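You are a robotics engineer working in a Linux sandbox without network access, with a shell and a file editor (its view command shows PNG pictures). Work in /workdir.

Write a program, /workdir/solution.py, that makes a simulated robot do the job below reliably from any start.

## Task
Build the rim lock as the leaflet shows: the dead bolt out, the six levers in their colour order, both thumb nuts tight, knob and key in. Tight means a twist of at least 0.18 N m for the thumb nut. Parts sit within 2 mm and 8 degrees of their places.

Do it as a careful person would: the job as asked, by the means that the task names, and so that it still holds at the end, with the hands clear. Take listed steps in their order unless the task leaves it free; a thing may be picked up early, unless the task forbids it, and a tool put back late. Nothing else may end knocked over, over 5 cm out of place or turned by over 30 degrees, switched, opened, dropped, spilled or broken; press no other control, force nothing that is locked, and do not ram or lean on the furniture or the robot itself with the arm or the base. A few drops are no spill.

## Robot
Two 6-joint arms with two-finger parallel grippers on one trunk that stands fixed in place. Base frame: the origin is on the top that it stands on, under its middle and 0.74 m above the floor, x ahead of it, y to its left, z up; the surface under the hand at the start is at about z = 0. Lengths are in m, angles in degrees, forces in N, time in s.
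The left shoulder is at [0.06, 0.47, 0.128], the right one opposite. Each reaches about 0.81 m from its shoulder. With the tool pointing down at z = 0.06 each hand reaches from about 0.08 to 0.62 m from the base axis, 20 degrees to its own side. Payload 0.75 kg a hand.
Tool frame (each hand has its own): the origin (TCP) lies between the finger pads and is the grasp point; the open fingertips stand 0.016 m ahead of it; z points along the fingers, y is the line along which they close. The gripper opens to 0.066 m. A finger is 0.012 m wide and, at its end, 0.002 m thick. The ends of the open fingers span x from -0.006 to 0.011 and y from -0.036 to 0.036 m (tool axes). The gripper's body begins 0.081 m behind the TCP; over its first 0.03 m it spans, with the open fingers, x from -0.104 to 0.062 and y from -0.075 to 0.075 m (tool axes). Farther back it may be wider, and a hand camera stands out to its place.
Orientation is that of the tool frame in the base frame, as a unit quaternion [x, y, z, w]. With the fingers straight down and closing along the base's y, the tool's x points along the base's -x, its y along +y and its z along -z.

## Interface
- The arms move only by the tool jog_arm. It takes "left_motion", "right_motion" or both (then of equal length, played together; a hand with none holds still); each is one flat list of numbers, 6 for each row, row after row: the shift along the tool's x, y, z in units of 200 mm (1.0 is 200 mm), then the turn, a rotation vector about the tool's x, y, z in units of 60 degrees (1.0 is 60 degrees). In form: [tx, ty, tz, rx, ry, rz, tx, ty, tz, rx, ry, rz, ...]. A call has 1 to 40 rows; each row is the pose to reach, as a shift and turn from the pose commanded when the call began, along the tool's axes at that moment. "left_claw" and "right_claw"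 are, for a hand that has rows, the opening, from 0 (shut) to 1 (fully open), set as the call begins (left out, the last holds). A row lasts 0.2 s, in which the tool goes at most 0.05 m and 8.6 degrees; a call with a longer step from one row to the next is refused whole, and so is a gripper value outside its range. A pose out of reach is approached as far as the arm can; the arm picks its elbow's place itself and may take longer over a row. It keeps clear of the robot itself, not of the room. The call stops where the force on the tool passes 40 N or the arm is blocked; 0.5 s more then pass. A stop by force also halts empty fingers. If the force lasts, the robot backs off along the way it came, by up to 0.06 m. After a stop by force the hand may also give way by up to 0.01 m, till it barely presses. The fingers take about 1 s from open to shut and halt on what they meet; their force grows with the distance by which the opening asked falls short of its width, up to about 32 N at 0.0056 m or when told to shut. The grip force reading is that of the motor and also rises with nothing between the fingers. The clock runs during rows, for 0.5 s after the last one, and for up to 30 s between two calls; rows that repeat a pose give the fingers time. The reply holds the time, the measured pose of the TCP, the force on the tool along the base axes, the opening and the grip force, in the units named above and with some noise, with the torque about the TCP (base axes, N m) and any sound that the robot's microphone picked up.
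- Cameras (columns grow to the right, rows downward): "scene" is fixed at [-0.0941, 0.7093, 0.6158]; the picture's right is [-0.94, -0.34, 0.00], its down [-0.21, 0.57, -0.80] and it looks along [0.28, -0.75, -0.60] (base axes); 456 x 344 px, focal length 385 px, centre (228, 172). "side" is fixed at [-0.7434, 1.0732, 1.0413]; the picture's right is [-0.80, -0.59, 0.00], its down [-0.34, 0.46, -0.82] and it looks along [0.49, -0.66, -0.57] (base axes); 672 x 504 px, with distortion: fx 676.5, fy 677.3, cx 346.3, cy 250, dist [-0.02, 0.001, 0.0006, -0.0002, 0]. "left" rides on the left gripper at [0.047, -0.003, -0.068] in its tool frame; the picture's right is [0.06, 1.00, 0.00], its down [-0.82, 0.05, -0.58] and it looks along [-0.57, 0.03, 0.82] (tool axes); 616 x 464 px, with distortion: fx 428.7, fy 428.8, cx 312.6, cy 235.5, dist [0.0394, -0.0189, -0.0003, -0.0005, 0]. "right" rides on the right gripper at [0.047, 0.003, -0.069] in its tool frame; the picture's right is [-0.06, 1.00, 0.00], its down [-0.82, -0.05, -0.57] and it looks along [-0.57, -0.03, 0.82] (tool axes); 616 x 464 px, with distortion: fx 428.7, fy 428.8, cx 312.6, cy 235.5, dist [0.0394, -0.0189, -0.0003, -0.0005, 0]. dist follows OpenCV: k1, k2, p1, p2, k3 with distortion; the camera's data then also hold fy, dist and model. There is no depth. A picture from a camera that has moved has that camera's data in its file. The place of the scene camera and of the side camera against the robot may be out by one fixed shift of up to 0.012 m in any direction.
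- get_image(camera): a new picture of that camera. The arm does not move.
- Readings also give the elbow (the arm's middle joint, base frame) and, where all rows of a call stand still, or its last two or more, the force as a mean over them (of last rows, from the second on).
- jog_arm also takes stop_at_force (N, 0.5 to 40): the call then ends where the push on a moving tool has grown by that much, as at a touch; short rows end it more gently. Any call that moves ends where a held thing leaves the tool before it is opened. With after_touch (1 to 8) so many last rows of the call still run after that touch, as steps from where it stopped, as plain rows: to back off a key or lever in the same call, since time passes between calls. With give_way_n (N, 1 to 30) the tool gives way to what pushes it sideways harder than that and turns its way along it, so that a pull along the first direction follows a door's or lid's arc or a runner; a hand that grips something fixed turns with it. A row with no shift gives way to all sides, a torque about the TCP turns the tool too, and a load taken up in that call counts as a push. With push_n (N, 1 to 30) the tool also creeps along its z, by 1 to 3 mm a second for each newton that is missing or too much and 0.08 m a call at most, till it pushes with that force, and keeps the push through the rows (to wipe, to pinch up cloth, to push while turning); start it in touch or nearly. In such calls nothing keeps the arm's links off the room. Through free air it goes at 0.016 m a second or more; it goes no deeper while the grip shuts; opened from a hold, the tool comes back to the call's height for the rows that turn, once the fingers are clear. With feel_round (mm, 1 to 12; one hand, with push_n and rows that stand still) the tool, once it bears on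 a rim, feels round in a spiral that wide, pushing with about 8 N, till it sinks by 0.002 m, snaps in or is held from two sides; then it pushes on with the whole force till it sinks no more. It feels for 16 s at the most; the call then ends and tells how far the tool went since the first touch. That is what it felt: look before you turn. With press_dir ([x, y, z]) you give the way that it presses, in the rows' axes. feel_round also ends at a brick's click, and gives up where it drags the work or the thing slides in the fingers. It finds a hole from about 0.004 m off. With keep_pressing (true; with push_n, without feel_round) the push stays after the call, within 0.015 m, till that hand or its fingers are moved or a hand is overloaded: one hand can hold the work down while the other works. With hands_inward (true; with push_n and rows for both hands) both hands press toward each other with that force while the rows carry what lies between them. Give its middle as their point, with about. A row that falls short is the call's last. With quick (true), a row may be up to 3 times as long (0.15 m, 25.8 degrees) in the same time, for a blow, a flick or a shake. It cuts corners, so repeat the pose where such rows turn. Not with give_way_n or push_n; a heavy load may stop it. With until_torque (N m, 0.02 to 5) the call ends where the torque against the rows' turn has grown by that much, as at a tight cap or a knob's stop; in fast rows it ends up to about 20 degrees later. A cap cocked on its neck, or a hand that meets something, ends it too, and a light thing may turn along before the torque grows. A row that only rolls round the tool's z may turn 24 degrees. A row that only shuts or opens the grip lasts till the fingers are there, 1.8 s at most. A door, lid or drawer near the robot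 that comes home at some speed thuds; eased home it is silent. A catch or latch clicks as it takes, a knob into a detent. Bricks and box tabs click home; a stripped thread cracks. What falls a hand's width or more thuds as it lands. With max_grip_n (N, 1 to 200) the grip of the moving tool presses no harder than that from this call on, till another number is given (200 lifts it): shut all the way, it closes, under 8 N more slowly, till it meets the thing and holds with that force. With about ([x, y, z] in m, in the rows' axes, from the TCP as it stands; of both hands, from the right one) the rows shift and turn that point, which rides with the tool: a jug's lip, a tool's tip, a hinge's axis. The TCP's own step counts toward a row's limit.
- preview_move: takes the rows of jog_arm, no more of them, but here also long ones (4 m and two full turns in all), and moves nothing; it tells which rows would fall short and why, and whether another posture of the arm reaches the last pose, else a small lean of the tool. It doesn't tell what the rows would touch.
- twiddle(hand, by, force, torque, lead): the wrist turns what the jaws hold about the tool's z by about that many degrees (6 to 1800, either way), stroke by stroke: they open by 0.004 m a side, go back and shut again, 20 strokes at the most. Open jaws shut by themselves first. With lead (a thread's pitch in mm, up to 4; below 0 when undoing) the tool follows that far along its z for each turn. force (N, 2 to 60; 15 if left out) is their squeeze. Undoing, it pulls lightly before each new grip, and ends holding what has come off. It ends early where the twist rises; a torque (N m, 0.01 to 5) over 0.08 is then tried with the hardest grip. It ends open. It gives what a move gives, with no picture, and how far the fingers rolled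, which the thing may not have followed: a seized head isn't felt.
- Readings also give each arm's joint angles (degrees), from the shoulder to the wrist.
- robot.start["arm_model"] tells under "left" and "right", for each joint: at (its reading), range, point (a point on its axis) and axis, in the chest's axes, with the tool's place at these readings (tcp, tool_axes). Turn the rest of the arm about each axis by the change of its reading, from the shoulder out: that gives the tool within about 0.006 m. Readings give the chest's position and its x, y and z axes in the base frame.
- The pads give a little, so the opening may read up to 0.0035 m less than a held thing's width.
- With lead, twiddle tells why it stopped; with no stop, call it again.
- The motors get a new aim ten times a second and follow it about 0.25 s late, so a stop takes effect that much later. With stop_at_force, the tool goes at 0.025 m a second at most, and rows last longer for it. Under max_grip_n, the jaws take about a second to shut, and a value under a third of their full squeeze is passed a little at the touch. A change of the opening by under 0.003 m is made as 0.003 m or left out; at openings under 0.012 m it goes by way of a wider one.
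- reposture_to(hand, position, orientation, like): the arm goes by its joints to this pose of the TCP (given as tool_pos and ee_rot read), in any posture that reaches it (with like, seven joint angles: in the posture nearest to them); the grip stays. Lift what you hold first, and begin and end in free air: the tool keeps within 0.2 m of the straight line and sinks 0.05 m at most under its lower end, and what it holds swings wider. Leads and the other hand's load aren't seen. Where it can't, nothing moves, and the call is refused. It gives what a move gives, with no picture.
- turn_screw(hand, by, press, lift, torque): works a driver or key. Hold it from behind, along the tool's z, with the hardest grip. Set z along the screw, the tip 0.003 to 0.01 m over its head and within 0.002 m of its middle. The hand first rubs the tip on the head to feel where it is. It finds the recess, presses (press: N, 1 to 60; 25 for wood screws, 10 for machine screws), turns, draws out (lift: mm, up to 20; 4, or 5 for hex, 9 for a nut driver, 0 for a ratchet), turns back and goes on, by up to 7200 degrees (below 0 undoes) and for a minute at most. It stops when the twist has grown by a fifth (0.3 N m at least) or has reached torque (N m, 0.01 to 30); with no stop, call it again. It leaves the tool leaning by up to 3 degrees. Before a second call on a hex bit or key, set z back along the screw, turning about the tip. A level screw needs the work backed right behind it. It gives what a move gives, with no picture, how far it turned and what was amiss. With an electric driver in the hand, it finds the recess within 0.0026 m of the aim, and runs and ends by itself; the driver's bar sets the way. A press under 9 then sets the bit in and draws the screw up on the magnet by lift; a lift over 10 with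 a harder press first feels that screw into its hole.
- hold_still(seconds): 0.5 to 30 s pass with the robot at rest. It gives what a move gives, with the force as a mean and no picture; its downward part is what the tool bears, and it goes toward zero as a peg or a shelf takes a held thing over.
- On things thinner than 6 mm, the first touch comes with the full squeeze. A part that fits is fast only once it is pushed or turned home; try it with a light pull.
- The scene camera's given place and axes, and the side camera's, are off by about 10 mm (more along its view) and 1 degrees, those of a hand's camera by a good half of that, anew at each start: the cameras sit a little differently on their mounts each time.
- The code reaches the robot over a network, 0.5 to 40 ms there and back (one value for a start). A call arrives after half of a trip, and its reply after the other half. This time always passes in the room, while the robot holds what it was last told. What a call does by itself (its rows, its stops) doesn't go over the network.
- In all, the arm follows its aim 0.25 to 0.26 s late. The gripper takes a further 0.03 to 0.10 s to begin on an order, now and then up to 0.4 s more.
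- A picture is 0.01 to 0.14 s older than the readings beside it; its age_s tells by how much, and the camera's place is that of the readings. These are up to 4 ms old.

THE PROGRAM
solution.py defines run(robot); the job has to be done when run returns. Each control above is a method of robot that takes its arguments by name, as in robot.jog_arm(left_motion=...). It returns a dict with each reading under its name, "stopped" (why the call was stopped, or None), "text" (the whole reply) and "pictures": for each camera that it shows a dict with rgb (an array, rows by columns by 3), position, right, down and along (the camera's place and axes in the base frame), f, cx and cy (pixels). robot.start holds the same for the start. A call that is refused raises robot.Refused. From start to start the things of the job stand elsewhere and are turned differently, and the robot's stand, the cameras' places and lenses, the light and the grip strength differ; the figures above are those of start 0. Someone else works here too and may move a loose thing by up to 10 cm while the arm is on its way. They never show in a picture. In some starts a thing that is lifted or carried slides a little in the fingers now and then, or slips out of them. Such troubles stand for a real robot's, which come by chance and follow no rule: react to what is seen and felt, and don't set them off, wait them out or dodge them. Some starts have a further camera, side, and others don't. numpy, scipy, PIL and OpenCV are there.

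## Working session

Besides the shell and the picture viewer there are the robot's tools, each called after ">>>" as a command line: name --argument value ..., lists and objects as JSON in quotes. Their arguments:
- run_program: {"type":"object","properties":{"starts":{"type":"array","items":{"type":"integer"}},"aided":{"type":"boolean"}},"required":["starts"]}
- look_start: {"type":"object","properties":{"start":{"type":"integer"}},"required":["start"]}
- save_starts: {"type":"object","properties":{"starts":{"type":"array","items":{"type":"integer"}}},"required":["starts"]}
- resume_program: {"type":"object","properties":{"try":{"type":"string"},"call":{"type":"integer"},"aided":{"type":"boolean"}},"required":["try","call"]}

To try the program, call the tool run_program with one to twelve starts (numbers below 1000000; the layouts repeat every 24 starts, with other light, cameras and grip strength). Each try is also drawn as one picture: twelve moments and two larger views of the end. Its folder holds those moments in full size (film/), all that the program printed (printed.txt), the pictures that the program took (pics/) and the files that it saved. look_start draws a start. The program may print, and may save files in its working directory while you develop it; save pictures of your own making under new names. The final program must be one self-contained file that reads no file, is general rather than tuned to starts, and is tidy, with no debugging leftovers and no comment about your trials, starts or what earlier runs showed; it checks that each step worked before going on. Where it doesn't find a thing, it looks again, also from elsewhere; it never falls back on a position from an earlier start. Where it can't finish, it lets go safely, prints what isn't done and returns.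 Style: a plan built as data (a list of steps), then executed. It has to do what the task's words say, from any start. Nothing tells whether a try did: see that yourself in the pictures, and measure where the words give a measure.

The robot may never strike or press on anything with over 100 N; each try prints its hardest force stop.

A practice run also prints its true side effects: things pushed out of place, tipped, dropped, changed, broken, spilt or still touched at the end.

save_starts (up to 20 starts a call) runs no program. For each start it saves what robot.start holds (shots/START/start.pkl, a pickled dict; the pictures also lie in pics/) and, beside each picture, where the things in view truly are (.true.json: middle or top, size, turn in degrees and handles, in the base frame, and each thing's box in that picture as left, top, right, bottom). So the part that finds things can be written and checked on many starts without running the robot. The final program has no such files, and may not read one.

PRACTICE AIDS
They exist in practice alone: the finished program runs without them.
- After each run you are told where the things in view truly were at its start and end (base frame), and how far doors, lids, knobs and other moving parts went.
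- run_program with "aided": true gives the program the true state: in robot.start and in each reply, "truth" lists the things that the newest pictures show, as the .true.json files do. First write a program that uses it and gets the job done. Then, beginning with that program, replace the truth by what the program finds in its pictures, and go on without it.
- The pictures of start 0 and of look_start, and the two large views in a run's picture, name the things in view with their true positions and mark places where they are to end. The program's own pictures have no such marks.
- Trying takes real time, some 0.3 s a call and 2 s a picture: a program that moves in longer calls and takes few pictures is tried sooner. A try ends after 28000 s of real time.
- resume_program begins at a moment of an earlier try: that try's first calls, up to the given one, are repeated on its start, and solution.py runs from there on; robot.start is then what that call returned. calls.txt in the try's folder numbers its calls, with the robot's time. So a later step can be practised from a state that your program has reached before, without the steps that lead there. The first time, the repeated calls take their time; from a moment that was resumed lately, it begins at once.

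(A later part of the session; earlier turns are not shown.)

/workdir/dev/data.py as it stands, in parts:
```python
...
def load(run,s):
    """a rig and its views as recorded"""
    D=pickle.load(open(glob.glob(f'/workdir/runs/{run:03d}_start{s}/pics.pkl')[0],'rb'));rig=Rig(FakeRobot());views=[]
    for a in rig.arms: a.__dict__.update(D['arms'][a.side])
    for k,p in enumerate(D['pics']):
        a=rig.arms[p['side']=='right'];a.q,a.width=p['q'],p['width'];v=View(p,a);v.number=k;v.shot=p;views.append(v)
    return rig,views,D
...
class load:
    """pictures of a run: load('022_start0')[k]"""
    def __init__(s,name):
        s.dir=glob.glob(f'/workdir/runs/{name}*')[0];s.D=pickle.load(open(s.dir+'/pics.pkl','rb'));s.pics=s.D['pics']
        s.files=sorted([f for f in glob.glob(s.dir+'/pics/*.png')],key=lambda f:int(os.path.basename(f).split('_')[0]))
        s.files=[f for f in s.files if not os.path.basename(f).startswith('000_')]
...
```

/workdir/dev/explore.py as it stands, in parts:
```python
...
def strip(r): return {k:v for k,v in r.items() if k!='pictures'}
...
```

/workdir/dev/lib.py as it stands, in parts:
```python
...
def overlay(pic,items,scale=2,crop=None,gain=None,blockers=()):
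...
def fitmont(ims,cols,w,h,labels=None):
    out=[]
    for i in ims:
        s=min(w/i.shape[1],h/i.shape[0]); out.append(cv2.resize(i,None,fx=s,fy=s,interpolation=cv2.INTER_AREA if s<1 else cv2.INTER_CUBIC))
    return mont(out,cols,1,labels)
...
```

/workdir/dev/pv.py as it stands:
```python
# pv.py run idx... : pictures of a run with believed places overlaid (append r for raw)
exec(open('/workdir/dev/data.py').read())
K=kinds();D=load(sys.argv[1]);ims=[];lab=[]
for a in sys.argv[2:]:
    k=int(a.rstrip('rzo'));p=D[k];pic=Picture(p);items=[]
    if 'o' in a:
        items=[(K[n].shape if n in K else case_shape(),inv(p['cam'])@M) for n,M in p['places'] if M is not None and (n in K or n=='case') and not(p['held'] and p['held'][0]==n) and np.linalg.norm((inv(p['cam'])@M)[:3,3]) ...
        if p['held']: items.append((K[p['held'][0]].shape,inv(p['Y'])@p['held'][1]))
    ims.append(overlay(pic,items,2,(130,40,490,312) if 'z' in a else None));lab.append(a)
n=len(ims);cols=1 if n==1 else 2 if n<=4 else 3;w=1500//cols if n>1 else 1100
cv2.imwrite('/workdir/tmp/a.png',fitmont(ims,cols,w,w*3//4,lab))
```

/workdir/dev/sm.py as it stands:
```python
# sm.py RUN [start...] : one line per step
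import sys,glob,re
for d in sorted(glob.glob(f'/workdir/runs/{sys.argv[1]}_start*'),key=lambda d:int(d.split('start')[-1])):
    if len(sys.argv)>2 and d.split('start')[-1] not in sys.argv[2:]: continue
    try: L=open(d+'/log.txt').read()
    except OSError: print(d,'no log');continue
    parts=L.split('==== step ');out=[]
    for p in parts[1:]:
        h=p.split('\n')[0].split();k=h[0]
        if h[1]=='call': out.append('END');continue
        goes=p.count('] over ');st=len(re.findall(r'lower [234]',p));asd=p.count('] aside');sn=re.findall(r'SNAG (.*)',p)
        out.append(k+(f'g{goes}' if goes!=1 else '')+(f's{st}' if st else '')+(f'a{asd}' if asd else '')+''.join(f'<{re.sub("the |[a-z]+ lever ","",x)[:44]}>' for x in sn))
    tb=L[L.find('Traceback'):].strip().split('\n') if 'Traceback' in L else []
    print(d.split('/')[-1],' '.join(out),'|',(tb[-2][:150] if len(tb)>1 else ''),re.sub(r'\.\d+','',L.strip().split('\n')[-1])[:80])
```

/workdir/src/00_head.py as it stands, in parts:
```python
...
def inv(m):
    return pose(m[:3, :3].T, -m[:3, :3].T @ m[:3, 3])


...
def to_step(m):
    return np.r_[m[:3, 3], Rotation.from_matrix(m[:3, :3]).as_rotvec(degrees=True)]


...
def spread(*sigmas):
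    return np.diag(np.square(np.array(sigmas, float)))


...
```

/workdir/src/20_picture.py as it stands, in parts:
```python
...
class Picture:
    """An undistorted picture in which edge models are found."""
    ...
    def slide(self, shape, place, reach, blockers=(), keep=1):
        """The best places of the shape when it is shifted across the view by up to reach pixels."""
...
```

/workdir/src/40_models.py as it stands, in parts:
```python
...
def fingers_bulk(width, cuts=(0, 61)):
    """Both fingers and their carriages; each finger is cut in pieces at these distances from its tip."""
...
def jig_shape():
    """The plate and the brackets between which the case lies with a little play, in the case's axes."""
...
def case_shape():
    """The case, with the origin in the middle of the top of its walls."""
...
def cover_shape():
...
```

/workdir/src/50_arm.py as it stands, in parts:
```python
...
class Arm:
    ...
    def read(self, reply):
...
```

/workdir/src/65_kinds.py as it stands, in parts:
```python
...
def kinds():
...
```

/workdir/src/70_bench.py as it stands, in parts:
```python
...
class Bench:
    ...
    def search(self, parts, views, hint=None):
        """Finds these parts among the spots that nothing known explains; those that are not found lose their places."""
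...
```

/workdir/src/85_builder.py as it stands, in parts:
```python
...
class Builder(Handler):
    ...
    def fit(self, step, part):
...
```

```bash
cd /workdir && python3 dev/sm.py 022; for s in 0 1 13 16; do echo "--- $s"; tail -42 runs/022_start$s/log.txt | grep -v '^  File\|^    ' | cut -c1-190 | tail -30; done
```

```text
022_start0 0s1 1 2 3 4 5 6 7 8 9s3 10g2s6 11s1 12 13<thumb nut does not sit right> |  cpu 91 real 2083
022_start1 0s1 1 2 3 4 5 6 7 8 9s3 10 11g2s4 12 13s3a1<nut does not show between fingers><there is no way to take thumb nut> |  cpu 86 real 1275
022_start4 0s1 1 2 3 4 5 6 7g0a6<there is no way to take key bush><there is no way to take key bush><there is no way to take key bush><there is no way to take key bush><there is no way to take key bush><there is no way to take key bush> |  cpu 53 real 575
022_start6 0s1 1 2 3 4 5 6 7 8 9<latch sat badly in fingers> 10 11g0s6a6<there is no way to take follower><there is no way to take follower><there is no way to take follower><there is no way to take follower><there is no way to take follower><there is no way to take follower> |  cpu 95 real 818
022_start13 0 1 2<slipped> |  cpu 55 real 414
022_start16 0 1 2 3 4 5 6 7 8 9g0<arm was stopped: stopped in row 8 (left hand> |  cpu 147 real 858
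--- 0
[518 p97] centred [ 0.03  0.89  0.41 -1.8   0.08 -0.8 ] [ 47.99 -32.66   5.39]
[522 p97] stroke 3 True 0.02 0.07 24.1 164.82 [ 0.8 -0.2 -0.4]
[526 p98] thumb nut 0.62 174 [ 0.17  0.25  0.06 -0.13 -0.16 -0.05]
[526 p98] centred [ 0.74 -0.86  0.2  -1.57  0.28 -0.77] [ 48.2  -32.89   4.76]
[531 p98] stroke 4 True 0.07 0.06 24.1 164.52 [ 0.2  0.  -0.1]
[535 p99] thumb nut 0.61 174 [-0.7   0.37 -0.08 -0.12 -0.11 -0.09]
[535 p99] centred [-0.18 -0.62  0.53 -1.57  0.12 -0.77] [ 48.72 -32.29   3.93]
[540 p99] stroke 5 True 0.04 0.06 24.1 164.6 [0.3 0.3 0.9]
[544 p100] thumb nut 0.63 174 [-0.12  0.11 -0.24 -0.16 -0.21  0.05]
[544 p100] centred [-0.33 -0.79  1.15 -1.34  0.1  -0.77] [ 48.84 -32.22   2.98]
   call 548 jog_arm stopped in row 19 (right hand): the torque grew by the amount asked; the commanded pose is now the measured one stopped in row 19 (right hand): the torque grew by the amo
[549 p100] stroke 6 False 0.07 -0.05 24.1 -34.0 [ 0.2 -1.   0.3]
[550 p100]   tighten -32.1 1.12 0.29 24.1
[551 p100]   tighten -31.19 1.21 0.3 24.1
[552 p100]   tighten -30.0 1.02 0.34 24.1
[553 p100]   tighten -29.08 1.1 0.32 24.1
[554 p100]   tighten -28.11 1.13 0.4 24.1
[558 p101] case 0.34 466 [ 0.07 -1.45 -1.27  0.04 -0.7  -0.2 ]
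[558 p101] thumb nut 0.35 174 [ 0.78  2.71 -1.92  0.79 -2.85 -0.47]
[560 p102] case 0.3 571 [-0.49  2.91 -2.31  0.01 -0.49  0.33]
[560 p102] thumb nut 0.13 174 [-7.72  4.11  0.61 -1.57 -1.64 -0.81]
[560 p102] SNAG the thumb nut does not sit right
[564 p103] inspect thumb nut 1 False False
[567 p104] inspect thumb nut 2 None None
[570 p105] inspect thumb nut 3 None None
Traceback (most recent call last):
<run_path>.Lost: the thumb nut was not found

cpu 91.088834967 real 2083.2895135879517
--- 1
[420 p80] thumb nut 0.79 174 [ 1.26 -0.26  1.57 -0.74  0.25 -1.27]
[425 p80] before grip [ 0.91  0.69 -0.64 -0.13  0.66 -0.02]
[427 p80] after grip [-0.12  0.55 -0.51 -0.13  0.39 -0.  ] 24.3
[430 p81] in hand 0.74 0.74 0.74 127 [-0.11 -0.09  0.32 -0.16  0.09 -0.07]
[430 p81] case 0.56 325 [ 0.88 -0.11  0.1   0.09  0.05 -0.26]
[432 p82] in hand 0.79 0.79 0.79 126 [-0.1   0.04  0.12 -0.52 -0.   -0.42]
[432 p82] case 0.56 403 [ 1.76 -0.64  1.64  0.22 -0.19 -0.02]
[433 p82] over [  0.6   -0.24 -12.57   1.05   1.13  -0.05] 0 31
[434 p82]   lower 0 [ 0.12  0.12 -9.53  1.09  0.92  0.07] [-0.1  2.5  0.3]
[435 p82]   lower 0 [ 0.15  0.31 -8.21  1.05  0.65  0.06] [1.1 0.7 6.9]
[436 p82]   lower 0 [ 0.89  0.09 -8.2   0.88 -0.17  0.05] [0.1 1.4 7.4]
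[437 p82]   lower 1 [ 1.04 -0.04 -8.08  0.79 -0.07 -0.04] [-1.2 -4.1  5. ]
[439 p82]   lower 2 [ 1.57 -0.32 -8.26  0.76  0.15  0.42] [-0.4 -2.   3.9]
[441 p82]   lower 3 [ 1.96 -1.52 -7.3   0.62 -0.58  0.27] [1.1 2.6 1.8]
[443 p82]   lower 4 [ 1.98 -0.88 -5.14  0.99 -0.08  0.38] [0.3 0.1 0.2]
[448 p83] thumb nut 0.29 170 [-2.73 -4.17 -0.18  0.25 -0.12  0.05]
[448 p83] SNAG the nut does not show between the fingers
[453 p84] inspect thumb nut 1 False False
[456 p85] inspect thumb nut 2 0.58 [138.09 -69.2    3.18 -15.78  51.19 129.77]
[456 p85] move None
[456 p85] aside None
[456 p85] SNAG there is no way to take the thumb nut
[460 p86] inspect thumb nut 1 False False
[463 p87] inspect thumb nut 2 None None
[466 p88] inspect thumb nut 3 None None
Traceback (most recent call last):
<run_path>.Lost: the thumb nut was not found

cpu 86.509196892 real 1275.9584028720856
--- 13
[108 p32]   lower 0 [  0.35   0.28 -15.05   0.39  -0.06   0.  ] [ 1.  -2.7  0.5]
[109 p32]   lower 0 [  0.44   0.11 -10.55   0.28   0.32  -0.01] [ 0.1 -1.3  1.5]
[110 p32]   lower 0 [ 0.3   0.22 -5.07  0.18  0.85 -0.02] [ 1.9 -2.7  0.9]
[111 p32]   lower 0 [ 0.34  0.32 -4.45  0.17  0.89 -0.01] [ 1.1 -0.6  0.9]
[115 p33] case 0.66 372 [-0.07 -0.07  0.32 -0.07  0.05  0.03]
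[115 p33] red lever 0.91 136 [-0.47 -0.4   0.19  0.16  0.11 -0.09]
[115 p33] seated [-0.46 -0.43  0.16  0.16  0.11 -0.09] 0.5
  truth red-marked lever [0.179, 0.004, 0.015] -90.0 0
==== step 2 white lever call 115 cpu 31 real 216
[115 p33] move ('left', np.float64(0.2), 38, 30, 0, 0, 0)
[118 p34] white lever 0.77 140 [-1.05  0.28  0.46  0.11  0.24  0.18]
[121 p34] before grip [-0.21  0.07  0.27  0.03 -0.71 -0.03]
[123 p34] after grip [-0.98 -0.24  0.35  0.16 -0.91 -0.21] 22.9
[126 p35] in hand 0.86 0.86 0.86 121 [ 0.09 -0.01 -0.29  0.16  0.46  0.14]
[126 p35] case 0.65 344 [-0.03 -0.36 -0.24 -0.15  0.13  0.2 ]
[126 p35] dead bolt 0.68 126 [-0.01 -0.05  0.02  0.01 -0.01 -0.06]
[128 p35] over [  0.07  -0.34 -19.25  -0.29  -1.11   0.02] 0 30
[129 p35] SNAG the white lever slipped
   call 130 reposture_to stopped (left hand): the held thing left the tool; the commanded pose is now the measured one stopped (left hand): the held thing left the tool; the commanded pose i
[137 p36] inspect white lever 1 False False
[140 p37] inspect white lever 2 None None
[142 p38] inspect white lever 3 None None
[249 p85] inspect white lever 1 False False
[251 p86] inspect white lever 2 None None
[253 p87] inspect white lever 3 0.32 [ 629.43 -558.65    6.21  -19.53   56.12 -143.67]
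Traceback (most recent call last):
<run_path>.Lost: the white lever was not found

cpu 55.811831364 real 414.7462742328644
--- 16
[271 p58] case 0.57 254 [ 0.22  0.28 -0.01  0.   -0.14  0.09]
[276 p58] over [ 0.6   0.25 -8.18  0.12 -2.03  0.13] 5 21
[277 p58]   lower 0 [-0.12  0.08 -5.16  0.11 -2.1   0.13] [ 0.5 -2.9  0.3]
[281 p59] case 0.65 519 [ 0.01 -0.11  0.09  0.07 -0.03  0.08]
[281 p59] packing washer 0.79 102 [-0.12 -0.44 -0.35 -0.52 -0.05  0.22]
[281 p59] seated [-0.12 -0.42 -0.35 -0.52 -0.05  0.22] 0.98
  truth packing washer [0.123, -0.024, 0.03] 69.0 0
==== step 9 latch call 281 cpu 46 real 562
[281 p59] move ('left', np.float64(3.9), 40, 30, 9.5, 0, 0)
[284 p60] latch 0.79 494 [ 0.23  0.28  0.06 -0.34  0.04  0.08]
[288 p60] before grip [ 0.27  0.57 -0.46 -0.02  0.12 -0.  ]
[290 p60] after grip [-0.08  0.58 -0.57 -0.06 -0.   -0.  ] 25.4
[292 p61] in hand 0.66 0.66 0.66 526 [-0.22  0.24  0.93  0.36 -0.7   0.01]
[292 p61] set down [278.89  16.06   0.6   -0.68   0.7  134.99] 0.77 0 0.0
   call 293 jog_arm stopped in row 8 (left hand): the held thing left the tool; the commanded pose is now the measured one stopped in row 8 (left hand): the held thing left the tool; the com
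[294 p61] SNAG the arm was stopped: stopped in row 8 (left hand): the held thing left the tool; the commanded pose is now the measured one
[299 p62] inspect latch 1 False False
[302 p63] inspect latch 2 0.38 [ 238.85   52.33    0.35   -0.14    0.15 -172.27]
[304 p64] inspect latch 3 0.38 [ 238.62   53.08    1.25   -0.95    0.43 -172.34]
[356 p86] inspect latch 1 False False
[359 p87] inspect latch 2 0.34 [ 237.92   52.1    -0.13   -0.3    -0.4  -172.25]
[362 p88] inspect latch 3 0.36 [ 238.38   52.2    -0.44   -0.37   -0.16 -172.27]
[364 p89] inspect latch 1 False False
[367 p90] inspect latch 2 None None
[370 p91] inspect latch 3 None None
Traceback (most recent call last):
<run_path>.Lost: the latch was not found

cpu 147.569339439 real 858.723058462143
```

```bash
cd /workdir && cat > dev/tx.py <<'E'
# tx.py RUN from to : brief readings of calls
import sys,glob,re
d=glob.glob(f'/workdir/runs/{sys.argv[1]}*')[0];T=open(d+'/texts.txt').read()
for m in re.finditer(r'^(\d+) (\w+) (.*?)(?=^\d+ \w+ |\Z)',T,re.S|re.M):
    if int(sys.argv[2])<=int(m[1])<=int(sys.argv[3]):
        g=lambda k:(re.search(k+r': (.*)',m[3]) or [0,''])[1]
        s=sys.argv[4]
        print(m[1],m[2],g('time_s'),g(s+'_tool_pos'),g(s+'_contact_force'),g(s+'_grip_width'),g(s+'_gripper_force'),' | '.join(l for l in m[3].split('\n') if l.strip() and not l.startswith(('left','right','chest','time_s')))[:150])
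E
python3 dev/tx.py 022_start13 122 132 left; echo; python3 dev/tx.py 022_start16 289 296 left; echo; python3 dev/tx.py 021 305 311 right; grep -h "in hand" runs/022*/log.txt | awk '{gsub(/[\[\]]/," "); a=$9<0?-$9:$9; b=$11<0?-$11:$11; c=$13<0?-$13:$13; if (a>1.2||b>1.2||c>3) print}'; grep -n "==== step 9" -A22 runs/022_start6/log.txt | cut -c1-150
```

```text
122 jog_arm 225.5 [0.0149, 0.2725, 0.0375] [-0.3, -1.4, -1.0] 0.0376 0.1 
123 jog_arm 227.2 [0.0151, 0.2724, 0.0375] [-0.1, 0.5, 0.1] 0.0229 24.9 
124 jog_arm 229.2 [0.0138, 0.2739, 0.0712] [-0.1, 1.3, -3.1] 0.0229 24.5 
125 jog_arm 233.0 [0.1705, -0.0259, 0.0565] [-0.4, -1.2, 0.2] 0.0229 25.4 
126 get_image      taken
127 jog_arm 234.5 [0.173, -0.0253, 0.0555] [-0.4, 2.2, -0.3] 0.0229 25.1 
128 jog_arm 235.6 [0.1728, -0.0262, 0.0553] [-0.8, 2.9, -0.8] 0.0229 25.8 
129 jog_arm 236.6 [0.1726, -0.0259, 0.0503] [0.4, -4.0, 0.7] 0.0145 0.1 
130 reposture_to 237.2 [0.1726, -0.0259, 0.0503] [-0.8, 0.2, -0.6] 0.0037 25.0 stopped (left hand): the held thing left the tool; the commanded pose is now the measured one
131 jog_arm 238.3 [0.1726, -0.0259, 0.0503] [-1.1, 1.1, -0.3] 0.0037 24.8 
132 jog_arm 240.1 [0.173, -0.0257, 0.0502] [0.1, 1.7, 0.3] 0.0106 0.1 

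289 jog_arm 458.9 [0.1784, 0.2026, 0.0491] [-0.3, 0.2, -0.4] 0.0402 0.0 
290 jog_arm 460.6 [0.1785, 0.2028, 0.0491] [0.0, 1.1, -0.7] 0.0254 33.0 
291 jog_arm 462.5 [0.1787, 0.2037, 0.0799] [0.1, 0.4, -4.6] 0.0254 32.6 
292 get_image      taken
293 jog_arm 465.9 [0.2595, 0.0437, 0.1117] [2.0, -3.2, 1.4] 0.0 24.2 stopped in row 8 (left hand): the held thing left the tool; the commanded pose is now the measured one
294 reposture_to 466.6 [0.2599, 0.0431, 0.1119] [-0.4, -0.7, 0.0] 0.0 24.6 
295 reposture_to 467.3 [0.2599, 0.0431, 0.1119] [-1.4, 2.6, 0.0] 0.0 24.0 
296 reposture_to 468.0 [0.2599, 0.0431, 0.1119] [-1.0, 2.4, 0.6] 0.0 24.4 

305 jog_arm 560.1 [0.2424, -0.1417, 0.0228] [1.7, 1.9, 0.3] 0.0391 0.2 
306 jog_arm 561.2 [0.2431, -0.1426, 0.0213] [1.2, 1.7, 0.5] 0.0391 0.0 
307 jog_arm 562.4 [0.2432, -0.1422, 0.0213] [0.7, 0.7, 0.5] 0.0391 0.0 
308 jog_arm 564.3 [0.2434, -0.1418, 0.0213] [0.6, 0.9, -1.0] 0.0241 32.4 
309 jog_arm 565.9 [0.2435, -0.1421, 0.0513] [-1.2, -1.2, -2.2] 0.0 25.1 stopped in row 6 (right hand): the held thing left the tool; the commanded pose is now the measured one
310 reposture_to 566.6 [0.2437, -0.1413, 0.0513] [0.9, 2.0, -0.4] 0.0 24.8 
311 reposture_to 567.4 [0.2437, -0.1413, 0.0513] [0.6, 1.2, -0.3] 0.0 25.2 
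 367 p76  in hand 0.48 0.56 0.56 77  -1.31 -0.47  1.81  0.55  2.07  0.66 
 382 p77  in hand 0.57 0.57 0.57 77  -1.06 -0.08  1.76 -0.17 -4.32 -1.56 
 448 p85  in hand 0.68 0.68 0.68 308  -0.1  -0.01  2.28 -0.59 -3.06 -0.08 
 390 p71  in hand 0.59 0.7 0.7 349  -1.01  0.1  -2.01 -0.2  -3.01  5.94 
 123 p37  in hand 0.89 0.89 0.89 112   0.23 -0.21 -0.13 -0.16 -3.29  0.82 
 350 p68  in hand 0.41 0.54 0.54 80  -0.92 -0.25  1.39 -1.81  2.57  0.1  
190:==== step 9 latch call 285 cpu 50 real 615
191-[285 p58] move ('right', np.float64(3.5), 40, 32, 9.5, 0, 0)
192-[288 p59] latch 0.66 521 [ 0.28 -0.14  0.34 -0.18 -0.01 -0.01]
193-[292 p59] before grip [-0.01  0.31 -0.21 -0.1  -0.43  0.  ]
194-[294 p59] after grip [ 0.13  0.1  -0.17 -0.03 -0.38  0.13] 25.4
195-[297 p60] in hand 0.7 0.7 0.7 477 [ 0.27 -0.05 -0.32  0.2   0.09 -0.12]
196-[297 p60] case 0.74 450 [ 0.33  0.3   0.08 -0.09  0.01  0.03]
197-[298 p61] in hand 0.71 0.71 0.71 477 [ 0.   -0.01 -0.01 -0.03  0.    0.  ]
198-[298 p61] set down [ 338.9   -46.12    0.25    0.41   -0.02 -135.  ] 0.32 0 0.0
199-[301 p61]   lower 0 [ 0.13  1.69 -1.85  0.   -0.18 -0.09] [ 0.7  1.4 -1.2]
200-[302 p61]   lower 0 [-0.18  1.56  0.14 -0.43  0.04 -0.3 ] [2.8 2.7 7.4]
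201-[303 p61]   lower 0 [-0.23  1.6   0.11 -0.56  0.08 -0.37] [1.7 2.8 6. ]
202-[306 p61] SNAG the latch sat badly in the fingers
203-[311 p62] inspect latch 1 False False
204-[314 p63] inspect latch 2 0.68 [ 338.05  -47.55   -0.53    0.07   -0.1  -134.92]
205-[314 p63] move ('right', np.float64(3.5), 40, 32, 9.5, 0, 0)
206-[318 p64] latch 0.71 522 [-0.2   0.97 -0.09  0.17  0.45  0.14]
207-[322 p64] before grip [-0.83  0.05  0.14 -0.21 -0.16 -0.04]
208-[324 p64] after grip [-0.37  0.3   0.15 -0.33 -0.02 -0.07] 25.4
209-[327 p65] in hand 0.7 0.7 0.7 475 [-0.16 -0.13 -0.27 -0.12  0.48 -0.17]
210-[327 p65] case 0.72 483 [ 0.07  0.14 -0.04 -0.08 -0.02  0.04]
211-[328 p65] over [  0.12  -0.72 -25.52  -0.07   1.08   0.03] 9.5 32
212-[329 p65]   lower 0 [  0.8   -0.5  -24.8   -0.07   0.82   0.05] [ 0.2  1.9 -0.3]
```

```bash
cd /workdir && python3 dev/pv.py 022_start0 101o 102o && cp tmp/a.png tmp/b.png && python3 dev/pv.py 022_start1 81o 82o && python3 -c "
import cv2,numpy as np
cv2.imwrite('tmp/a.png',np.vstack([cv2.imread('tmp/b.png'),cv2.imread('tmp/a.png')]))"
```

```text
(no output)
```

View /workdir/tmp/a.png

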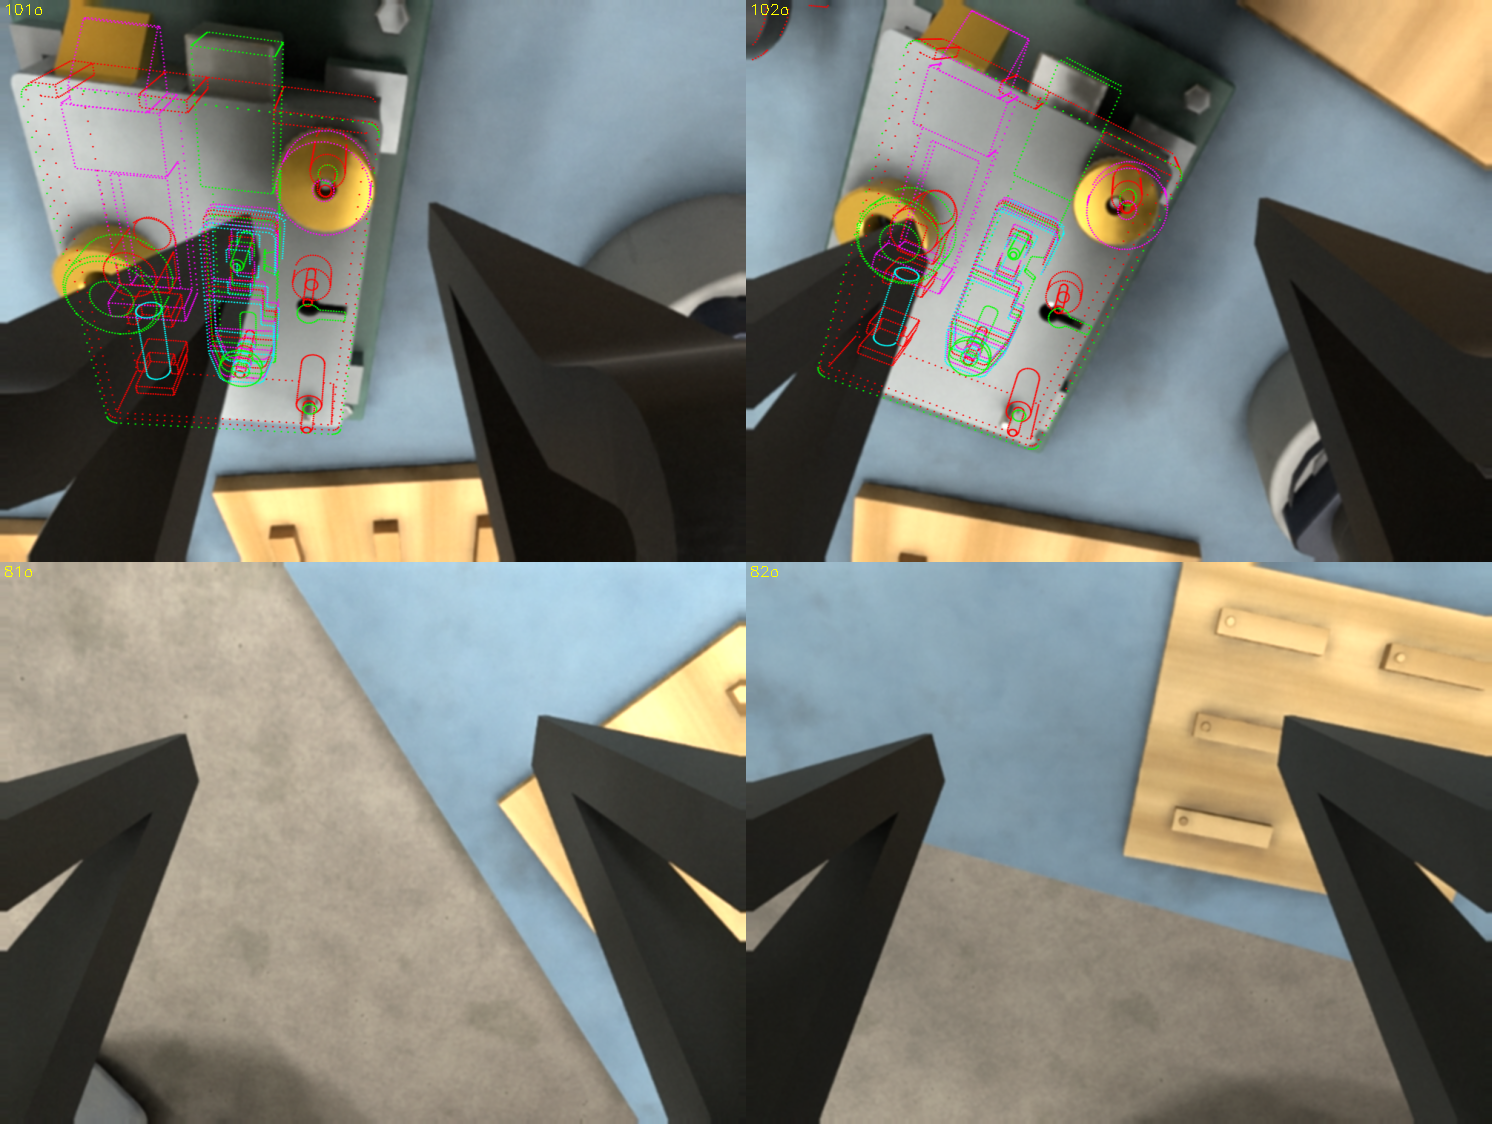

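```bash
cd /workdir && sed -i "s#s.dir=glob.glob(f'/workdir/runs/{name}\*')\[0\]#s.dir=sorted(glob.glob(f'/workdir/runs/{name}*'),key=len)[0]#" dev/data.py && sed -i "s#d=glob.glob(f'/workdir/runs/{sys.argv\[1\]}\*')\[0\]#d=sorted(glob.glob(f'/workdir/runs/{sys.argv[1]}*'),key=len)[0]#" dev/tx.py && for s in 0 1; do grep -A70 "==== step 12" runs/022_start$s/log.txt | grep -v "lower 0\|grip\|stroke\|centred\|inspect" | cut -c1-130 | head -32; done; python3 dev/pv.py 022_start1 76o 77o 81o 82o
```

```text
==== step 12 cover call 435 cpu 47 real 1121
[435 p83] move ('left', np.float64(0.2), 42, 34, 0, 0, 0)
[440 p84] cover 0.78 408 [-0.01 -0.31 -0.49  0.42  0.13  0.06]
[448 p85] in hand 0.68 0.68 0.68 308 [-0.1  -0.01  2.28 -0.59 -3.06 -0.08]
[448 p85] case 0.0 0 [ 0.  0.  0.  0.  0. -0.]
[451 p87] case 0.63 62 [ 0.13 -0.   -0.06  0.02 -0.03 -0.04]
[453 p87] over [  0.39   0.65 -15.56   0.08   1.7    0.07] 0 34
[463 p88] case 0.89 23 [ 0.51  0.87  0.25  0.02 -0.03  0.1 ]
[463 p88] cover 0.75 407 [0.19 0.25 1.49 2.   0.1  0.07]
[463 p88] seated [ 0.19 -0.19  2.35  2.    0.1   0.07] 0.5
[465 p89] case 0.52 267 [-1.05  0.56  2.9   0.31 -0.73  0.02]
[465 p89] cover 0.71 539 [ 0.32 -0.32 -0.8   1.62  1.38  0.22]
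[465 p89] seated [ 0.49 -0.85 -0.26  1.62  1.38  0.22] 1.0
  truth rim lock cover [0.183, -0.01, 0.042] -90.0 2
==== step 13 thumb nut call 465 cpu 48 real 1168
[471 p91] move ('right', np.float64(0.1), 38.9, 30.9, 0, 0, 0)
[475 p92] thumb nut 0.85 174 [-0.14 -0.22  0.79 -0.68  0.59  0.11]
[483 p93] in hand 0.69 0.71 0.69 131 [-0.14  0.08  0.21  0.18  0.39 -0.03]
[483 p93] case 0.5 289 [ 0.54 -0.23  0.4   0.79  0.44  0.07]
[485 p93] over [ -0.39   0.14 -11.97   1.15   1.39   0.42] 0 31
[493 p94] thumb nut 0.6 174 [ 0.28 -0.2  -0.04 -0.46 -0.94  0.19]
[501 p95] thumb nut 0.6 174 [ 0.64 -0.25 -0.01 -0.19 -0.35 -0.01]
[509 p96] thumb nut 0.58 174 [-0.42  0.77 -0.06 -0.11 -0.18 -0.05]
[517 p97] thumb nut 0.62 174 [ 0.25 -0.55 -0.13 -0.11 -0.22  0.05]
[526 p98] thumb nut 0.62 174 [ 0.17  0.25  0.06 -0.13 -0.16 -0.05]
[535 p99] thumb nut 0.61 174 [-0.7   0.37 -0.08 -0.12 -0.11 -0.09]
[544 p100] thumb nut 0.63 174 [-0.12  0.11 -0.24 -0.16 -0.21  0.05]
   call 548 jog_arm stopped in row 19 (right hand): the torque grew by the amount asked; the commanded pose is now the measured on
[550 p100]   tighten -32.1 1.12 0.29 24.1
[551 p100]   tighten -31.19 1.21 0.3 24.1
[552 p100]   tighten -30.0 1.02 0.34 24.1
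[553 p100]   tighten -29.08 1.1 0.32 24.1
==== step 12 cover call 377 cpu 43 real 892
[377 p69] move ('left', np.float64(0.2), 42, 34, 0, 0, 0)
[382 p70] cover 0.74 416 [ 0.27 -0.29 -1.03  0.35  0.23 -0.2 ]
[390 p71] in hand 0.59 0.7 0.7 349 [-1.01  0.1  -2.01 -0.2  -3.01  5.94]
[390 p71] case 0.0 0 [ 0.  0.  0.  0.  0. -0.]
[393 p73] case 0.76 72 [ 0.69 -0.35 -0.14  0.12  0.02  0.07]
[396 p74] in hand 0.71 0.71 0.71 346 [-0.07  0.03  0.28  0.2   0.36  0.07]
[396 p74] case 0.0 0 [0. 0. 0. 0. 0. 0.]
[399 p76] case 0.74 90 [ 0.23 -0.31  0.04 -0.01 -0.08  0.01]
[401 p76] over [ -0.8    0.2  -16.81  -1.05   0.01   0.25] 0 34
[410 p77] case 0.0 0 [0. 0. 0. 0. 0. 0.]
[410 p77] cover 0.7 425 [-0.51 -0.21  2.09  0.04  0.39 -0.2 ]
[410 p77] seated [-0.43 -0.67  2.06  0.04  0.39 -0.2 ] 0.5
  truth rim lock cover [0.183, -0.01, 0.041] -90.0 0
==== step 13 thumb nut call 410 cpu 44 real 952
[416 p79] move ('right', np.float64(0.0), 38.9, 30.9, 0, 0, 0)
[420 p80] thumb nut 0.79 174 [ 1.26 -0.26  1.57 -0.74  0.25 -1.27]
[430 p81] in hand 0.74 0.74 0.74 127 [-0.11 -0.09  0.32 -0.16  0.09 -0.07]
[430 p81] case 0.56 325 [ 0.88 -0.11  0.1   0.09  0.05 -0.26]
[432 p82] in hand 0.79 0.79 0.79 126 [-0.1   0.04  0.12 -0.52 -0.   -0.42]
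[432 p82] case 0.56 403 [ 1.76 -0.64  1.64  0.22 -0.19 -0.02]
[433 p82] over [  0.6   -0.24 -12.57   1.05   1.13  -0.05] 0 31
[437 p82]   lower 1 [ 1.04 -0.04 -8.08  0.79 -0.07 -0.04] [-1.2 -4.1  5. ]
[439 p82]   lower 2 [ 1.57 -0.32 -8.26  0.76  0.15  0.42] [-0.4 -2.   3.9]
[441 p82]   lower 3 [ 1.96 -1.52 -7.3   0.62 -0.58  0.27] [1.1 2.6 1.8]
[443 p82]   lower 4 [ 1.98 -0.88 -5.14  0.99 -0.08  0.38] [0.3 0.1 0.2]
[448 p83] thumb nut 0.29 170 [-2.73 -4.17 -0.18  0.25 -0.12  0.05]
[448 p83] SNAG the nut does not show between the fingers
[456 p85] move None
[456 p85] aside None
[456 p85] SNAG there is no way to take the thumb nut
Traceback (most recent call last):
```

View /workdir/tmp/a.png

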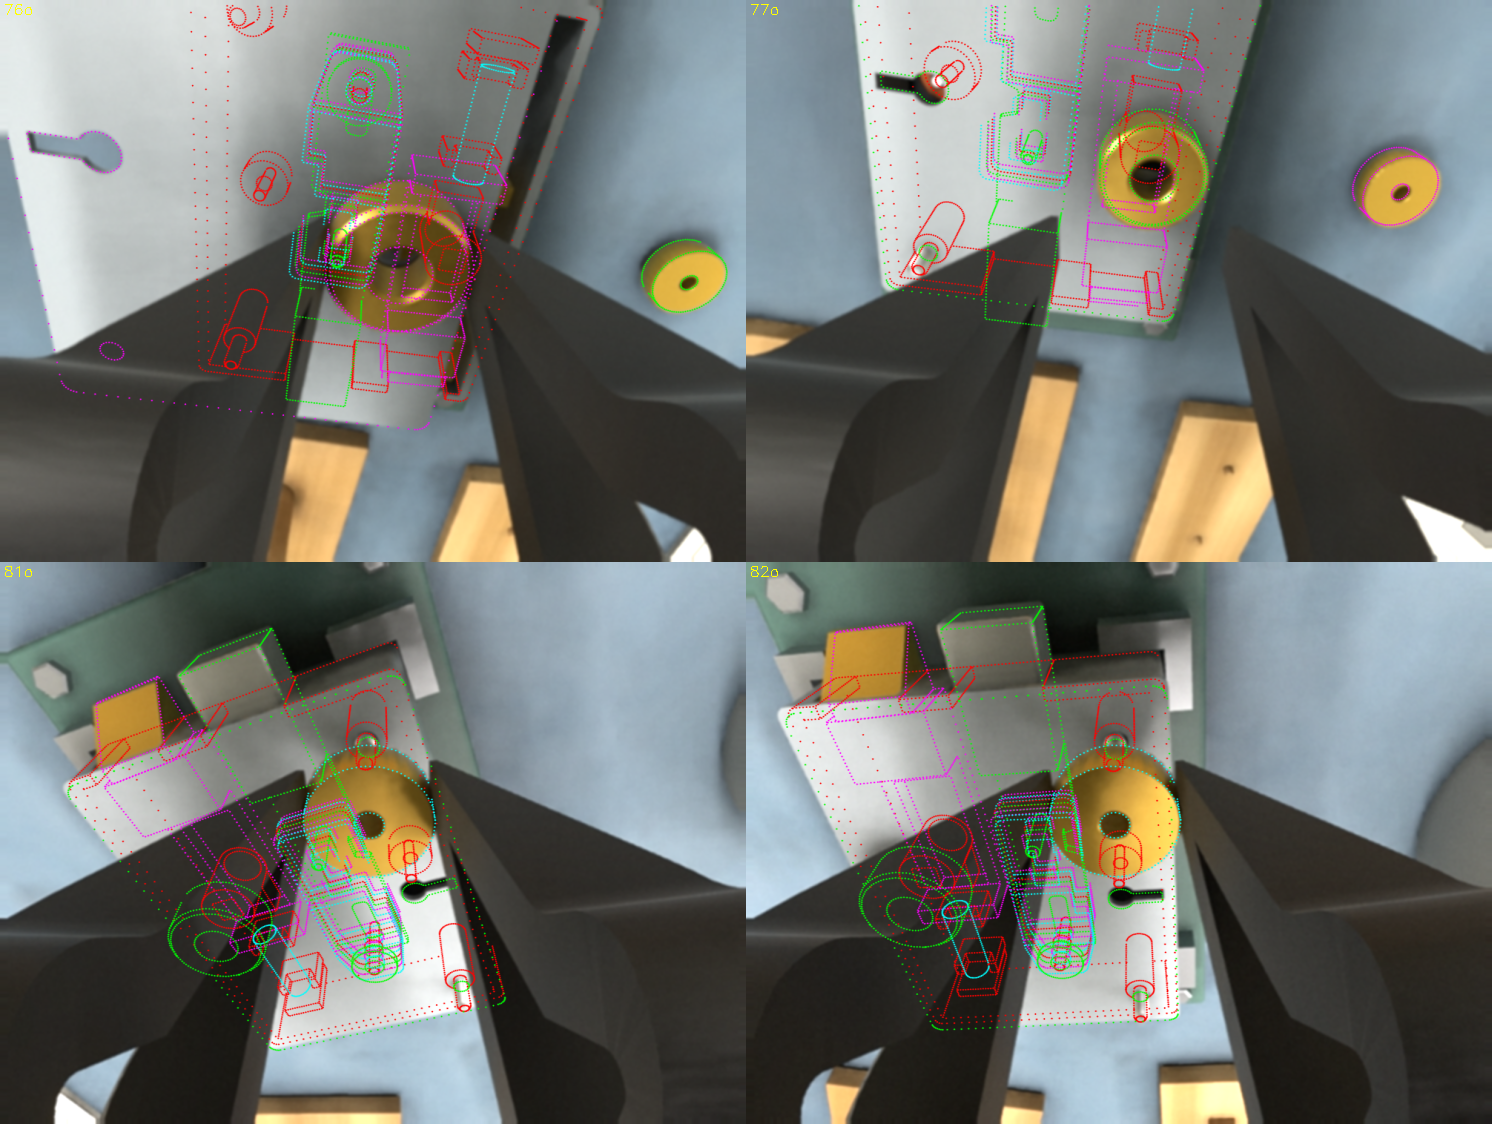

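```bash
cd /workdir && cat > tmp/cov.py <<'E'
exec(open('/workdir/dev/data.py').read())
K=kinds();jig=jig_shape();cs=case_shape();cv=cover_shape()
for run,idx in (('022_start0',[88,89,90,93,94,97,101,102,103,104,105]),('022_start1',[77,78,79,81,82,83,84,85,86,87]),('021',[45,46,47,48,50,58,70,72,73,76,80])):
    D=load(run)
    for k in idx:
        p=D[k];pic=Picture(p);P=dict((n,M) for n,M in p['places'] if M is not None);C=P['case'];back=inv(p['cam'])
        bl=[(fingers_bulk(round(p['width'],1)),inv(p['Y']),1.5)]
        if p['held']: bl.append((K[p['held'][0]].shape,inv(p['Y'])@p['held'][1],1.5))
        oth=[(K[n].shape,back@M,.5) for n,M in p['places'] if M is not None and n in('thumb nut','key','knob','latch','dead bolt') and not(p['held'] and p['held'][0]==n)]
        out=[]
        for name,sh,M,b in (('jig',jig,P['jig'],[(cs,back@C,0),(cv,back@C,0)]),('cover',cv,C,[]),('case',cs,C,[(cv,back@C,-.1)])):
            b=bl+oth+b;cov=spread(2,2,2,.5,.5,.5)
            c=[pic.fit(sh,m,cov,b,reach=8,prior=back@M) for m in [back@M]+[m for _,m in pic.slide(sh,back@M,16,b,3)]]
            f=max(c,key=lambda f:f.score)
            out.append(f'{name} {f.score:.2f} {f.count:3d} {to_step(inv(P["jig"])@p["cam"]@f.place).round(1)}'.replace('  ',' ') if f.count>60 else '-')
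        print(run[-6:],k,p['side'][0],round(np.linalg.norm((back@C)[:3,3])),*out)
E
python3 tmp/cov.py
```

```text
start0 88 l 136 jig 0.57 138 [ 0.1 0.1 0.1 -0.3 0.1 -0.1] cover 0.76 407 [-0.4 0.4 1.5 1.9 0.1 -0.3] -
start0 89 l 215 jig 0.69 267 [-0.1 -0.3 0.2 0.2 0.2 0.1] cover 0.69 587 [-0.8 0.3 1.4 1.8 0.1 -0.5] case 0.45 338 [-0.6 0.6 2.4 1.5 -1. -0.5]
start0 90 r 203 jig 0.53 90 [ 0. -0.3 -0.4 -0.1 0.  0.1] - case 0.56 92 [ 2. -0.2 1.4 -0.1 -0.8 -0. ]
start0 93 r 163 jig 0.66 317 [-0.1 -0.1 0.1 0. -0.2 0. ] cover 0.83 154 [-0.3 0.2 1.3 1.9 -0.2 -0.4] case 0.43 162 [-1.9 -1.9 -1.5 -0. -0.3 0.1]
start0 94 r 102 jig 0.45 78 [-3.1 -0.3 2.9 -0.2 -0.1 0.2] cover 0.74 74 [-0.3 -1.9 -0.6 -0.3 0.2 -0.2] case 0.39 78 [-1.4 -1.6 3.3 0.3 0.1 -0.4]
start0 97 r 101 jig 0.51 86 [-3.5 -0.6 2.8 -0.1 -0.3 0.2] cover 0.56 69 [-1.  0.6 -1.3 0.4 0.2 0.3] -
start0 101 r 177 jig 0.55 368 [-0.8 -0.9 1.2 -0.4 -1.6 0.1] cover 0.48 289 [ 0.8 -1.4 1.2 0.2 -1.7 -0. ] case 0.30 269 [ 0.4 -0.9 -3.3 -0.3 -0. -0.5]
start0 102 r 187 jig 0.55 344 [-0.1 -0. -0. -0.1 0.1 0.1] cover 0.47 364 [ 3.6 -1.  6.2 -0.3 -1.7 0.4] case 0.33 236 [-3. -3.4 -3.2 -0.4 0.7 -1.3]
start0 103 r 190 jig 0.56 367 [-0.  0. -0.2 -0.2 0.1 -0. ] cover 0.25 357 [-1.7 -4.3 -3.2 -0. -0.4 0.3] case 0.30 339 [-0.4 -3.1 -0.8 -0.8 0.9 0.9]
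start0 104 l 158 - cover 0.30 375 [-2.6 1.3 2.2 0.3 1. -0.6] case 0.41 89 [-0.3 -1.7 1.2 0.2 -0.1 -0.4]
start0 105 r 203 jig 0.55 465 [-0.1 0.1 0.1 -0.1 0. -0.1] cover 0.38 441 [ 1.6 -9.4 7.9 3.3 -1.7 0.2] case 0.34 325 [-3.7 -1.6 -3.1 -0.5 -0.6 -0.8]
start1 77 l 144 - cover 0.70 424 [-1.1 0.3 2.2 0.  0.4 -0.4] -
start1 78 r 160 - cover 0.88 141 [-2.2 1.2 -0.5 -0.  0.8 -0.5] -
start1 79 l 142 jig 0.48 117 [-0.6 -0.9 0.3 -0.1 -0.5 0.3] cover 0.83 201 [ 0.7 -0.2 -1.2 -0.4 -0.2 -0.3] -
start1 81 r 163 jig 0.70 279 [ 0.2 0.5 0. -0.  0. -0.1] cover 0.88 180 [ 0.4 0.4 0.2 0. -0.1 -0.4] case 0.64 182 [-0.1 0.5 0.7 0.1 -0.3 -0.4]
start1 82 r 160 jig 0.67 346 [ 0.3 0.5 -0.3 0.1 0. -0.1] cover 0.84 219 [ 1.9 -0.2 1.7 0.3 -0.2 -0.4] case 0.58 165 [ 0.7 0.8 0.1 -0.2 -0.8 -0.2]
start1 83 r 103 - cover 0.44 71 [ 3.3 -5.  2.6 -0.1 -0.1 -0.1] -
start1 84 r 175 jig 0.59 190 [ 0.2 0. -1.1 0.1 -0.  0. ] cover 0.66 198 [ 0.9 -0.9 10.4 -0.4 -0.3 0.2] -
start1 85 r 210 jig 0.67 344 [ 0.1 0.9 -0.1 0.2 -0. -0.2] cover 0.66 426 [ 7.9 -0.7 6.  0.4 0.1 -0.5] case 0.23 243 [ 2.9 -2.5 3.1 0. -0.9 -1. ]
start1 86 r 171 jig 0.61 236 [ 0.1 0.7 -0.3 -0.1 -0.1 -0.1] cover 0.52 325 [ 5.4 -1.9 5.8 -0.6 -0.1 0. ] case 0.45 107 [-1.6 -2.3 0.4 0.1 -0.2 -0.7]
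start1 87 l 174 jig 0.59 308 [ 0.6 -0.3 0.6 -0.1 0.1 -0. ] cover 0.73 265 [ 1.1 -9.1 5.9 0.7 0.6 0.2] case 0.44 76 [ 3. -1.7 -3.  0.2 0.1 -0.3]
021 45 l 141 - - -
021 46 l 117 jig 0.79 66 [ 4. -0.3 -0.8 0.4 -0.1 -0.1] cover 0.83 115 [-2.6 0.  0.6 1.1 0.1 -0.7] -
021 47 l 134 jig 0.66 299 [ 0.8 0. -0.3 0.1 0.2 0.3] cover 0.74 204 [-1.  0.2 -0.9 -0.4 -0.1 0.5] case 0.58 371 [-0.2 -0.1 -0.4 -0.5 -0.1 0.2]
021 48 l 129 jig 0.66 251 [ 0.9 0.2 0.3 0.3 -0.1 0.3] cover 0.79 196 [-1.1 0.5 -0.9 -0.5 -0.1 0.7] case 0.59 326 [-0.2 0.2 -0.4 -0.5 -0.1 0.4]
021 50 l 129 jig 0.66 257 [ 0.8 -0.  0.1 0.3 -0.  0.3] cover 0.77 198 [-0.1 0.4 -1. -0.6 -0.2 0.2] case 0.58 325 [-0.5 0. -0.6 -1.3 -0.9 0.2]
021 58 r 203 jig 0.54 89 [-0.3 -0.3 -0.1 -0.  0.1 0. ] - case 0.62 161 [-1.2 -0.3 -2.6 0.2 0.1 -0.1]
021 70 r 269 - - -
021 72 r 174 jig 0.64 486 [-0.5 0.1 -0.4 0.2 -0.2 0.2] cover 0.78 288 [-0.3 0.6 -0.5 0.3 -0.4 -0.6] case 0.70 64 [-0.1 5.7 1.8 0.1 0.1 -0.4]
021 73 r 232 jig 0.58 219 [-0.6 0.7 -0.3 -0.  0. -0.5] cover 0.66 395 [ 0.5 0.3 0.5 -0.2 -0.3 -0.4] case 0.45 128 [-0.3 0.5 0.3 -0.1 -0.5 -0.5]
021 76 r 176 jig 0.72 111 [-0.3 -0.2 -0.5 0.1 0.1 -0. ] cover 0.71 228 [ 0.1 0.4 -0.3 0.2 -0.1 -0.6] -
021 80 r 167 jig 0.67 153 [-0.3 -0.2 0.5 -0.1 -0.3 -0.2] cover 0.88 82 [-0.3 0.7 -0.6 -0.4 0.1 -0.4] -
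```

```bash
cd /workdir && cat > tmp/cov2.py <<'E'
exec(open('/workdir/dev/data.py').read())
K=kinds();cv=cover_shape();ims=[];lab=[]
for run,k in (('022_start1',85),('022_start1',87),('022_start0',102),('022_start0',105)):
    p=load(run)[k];pic=Picture(p);P=dict((n,M) for n,M in p['places'] if M is not None);back=inv(p['cam'])
    ims.append(overlay(pic,[(cv,back@P['case'])],3,(90,0,520,330)));lab.append(f'{run} {k}')
    print([ (t['name'],t['centre'],t['tilt']) for t in p['truth'] if 'cover' in t['name'] or 'nut' in t['name']])
cv2.imwrite('/workdir/tmp/a.png',fitmont(ims,2,750,570,lab))
E
python3 tmp/cov2.py
```

```text
[('rim lock cover', [0.182, -0.011, 0.041], 0), ('thumb nut', [0.418, -0.254, 0.007], 0)]
[('rim lock cover', [0.182, -0.011, 0.041], 0), ('thumb nut', [0.418, -0.254, 0.007], 0)]
[('rim lock cover', [0.183, -0.01, 0.041], 0), ('thumb nut', [0.15, -0.057, 0.042], 0), ('thumb nut', [0.194, -0.426, 0.007], 0)]
[('rim lock cover', [0.183, -0.01, 0.041], 0), ('thumb nut', [0.15, -0.057, 0.042], 0), ('thumb nut', [0.194, -0.426, 0.007], 0)]
```

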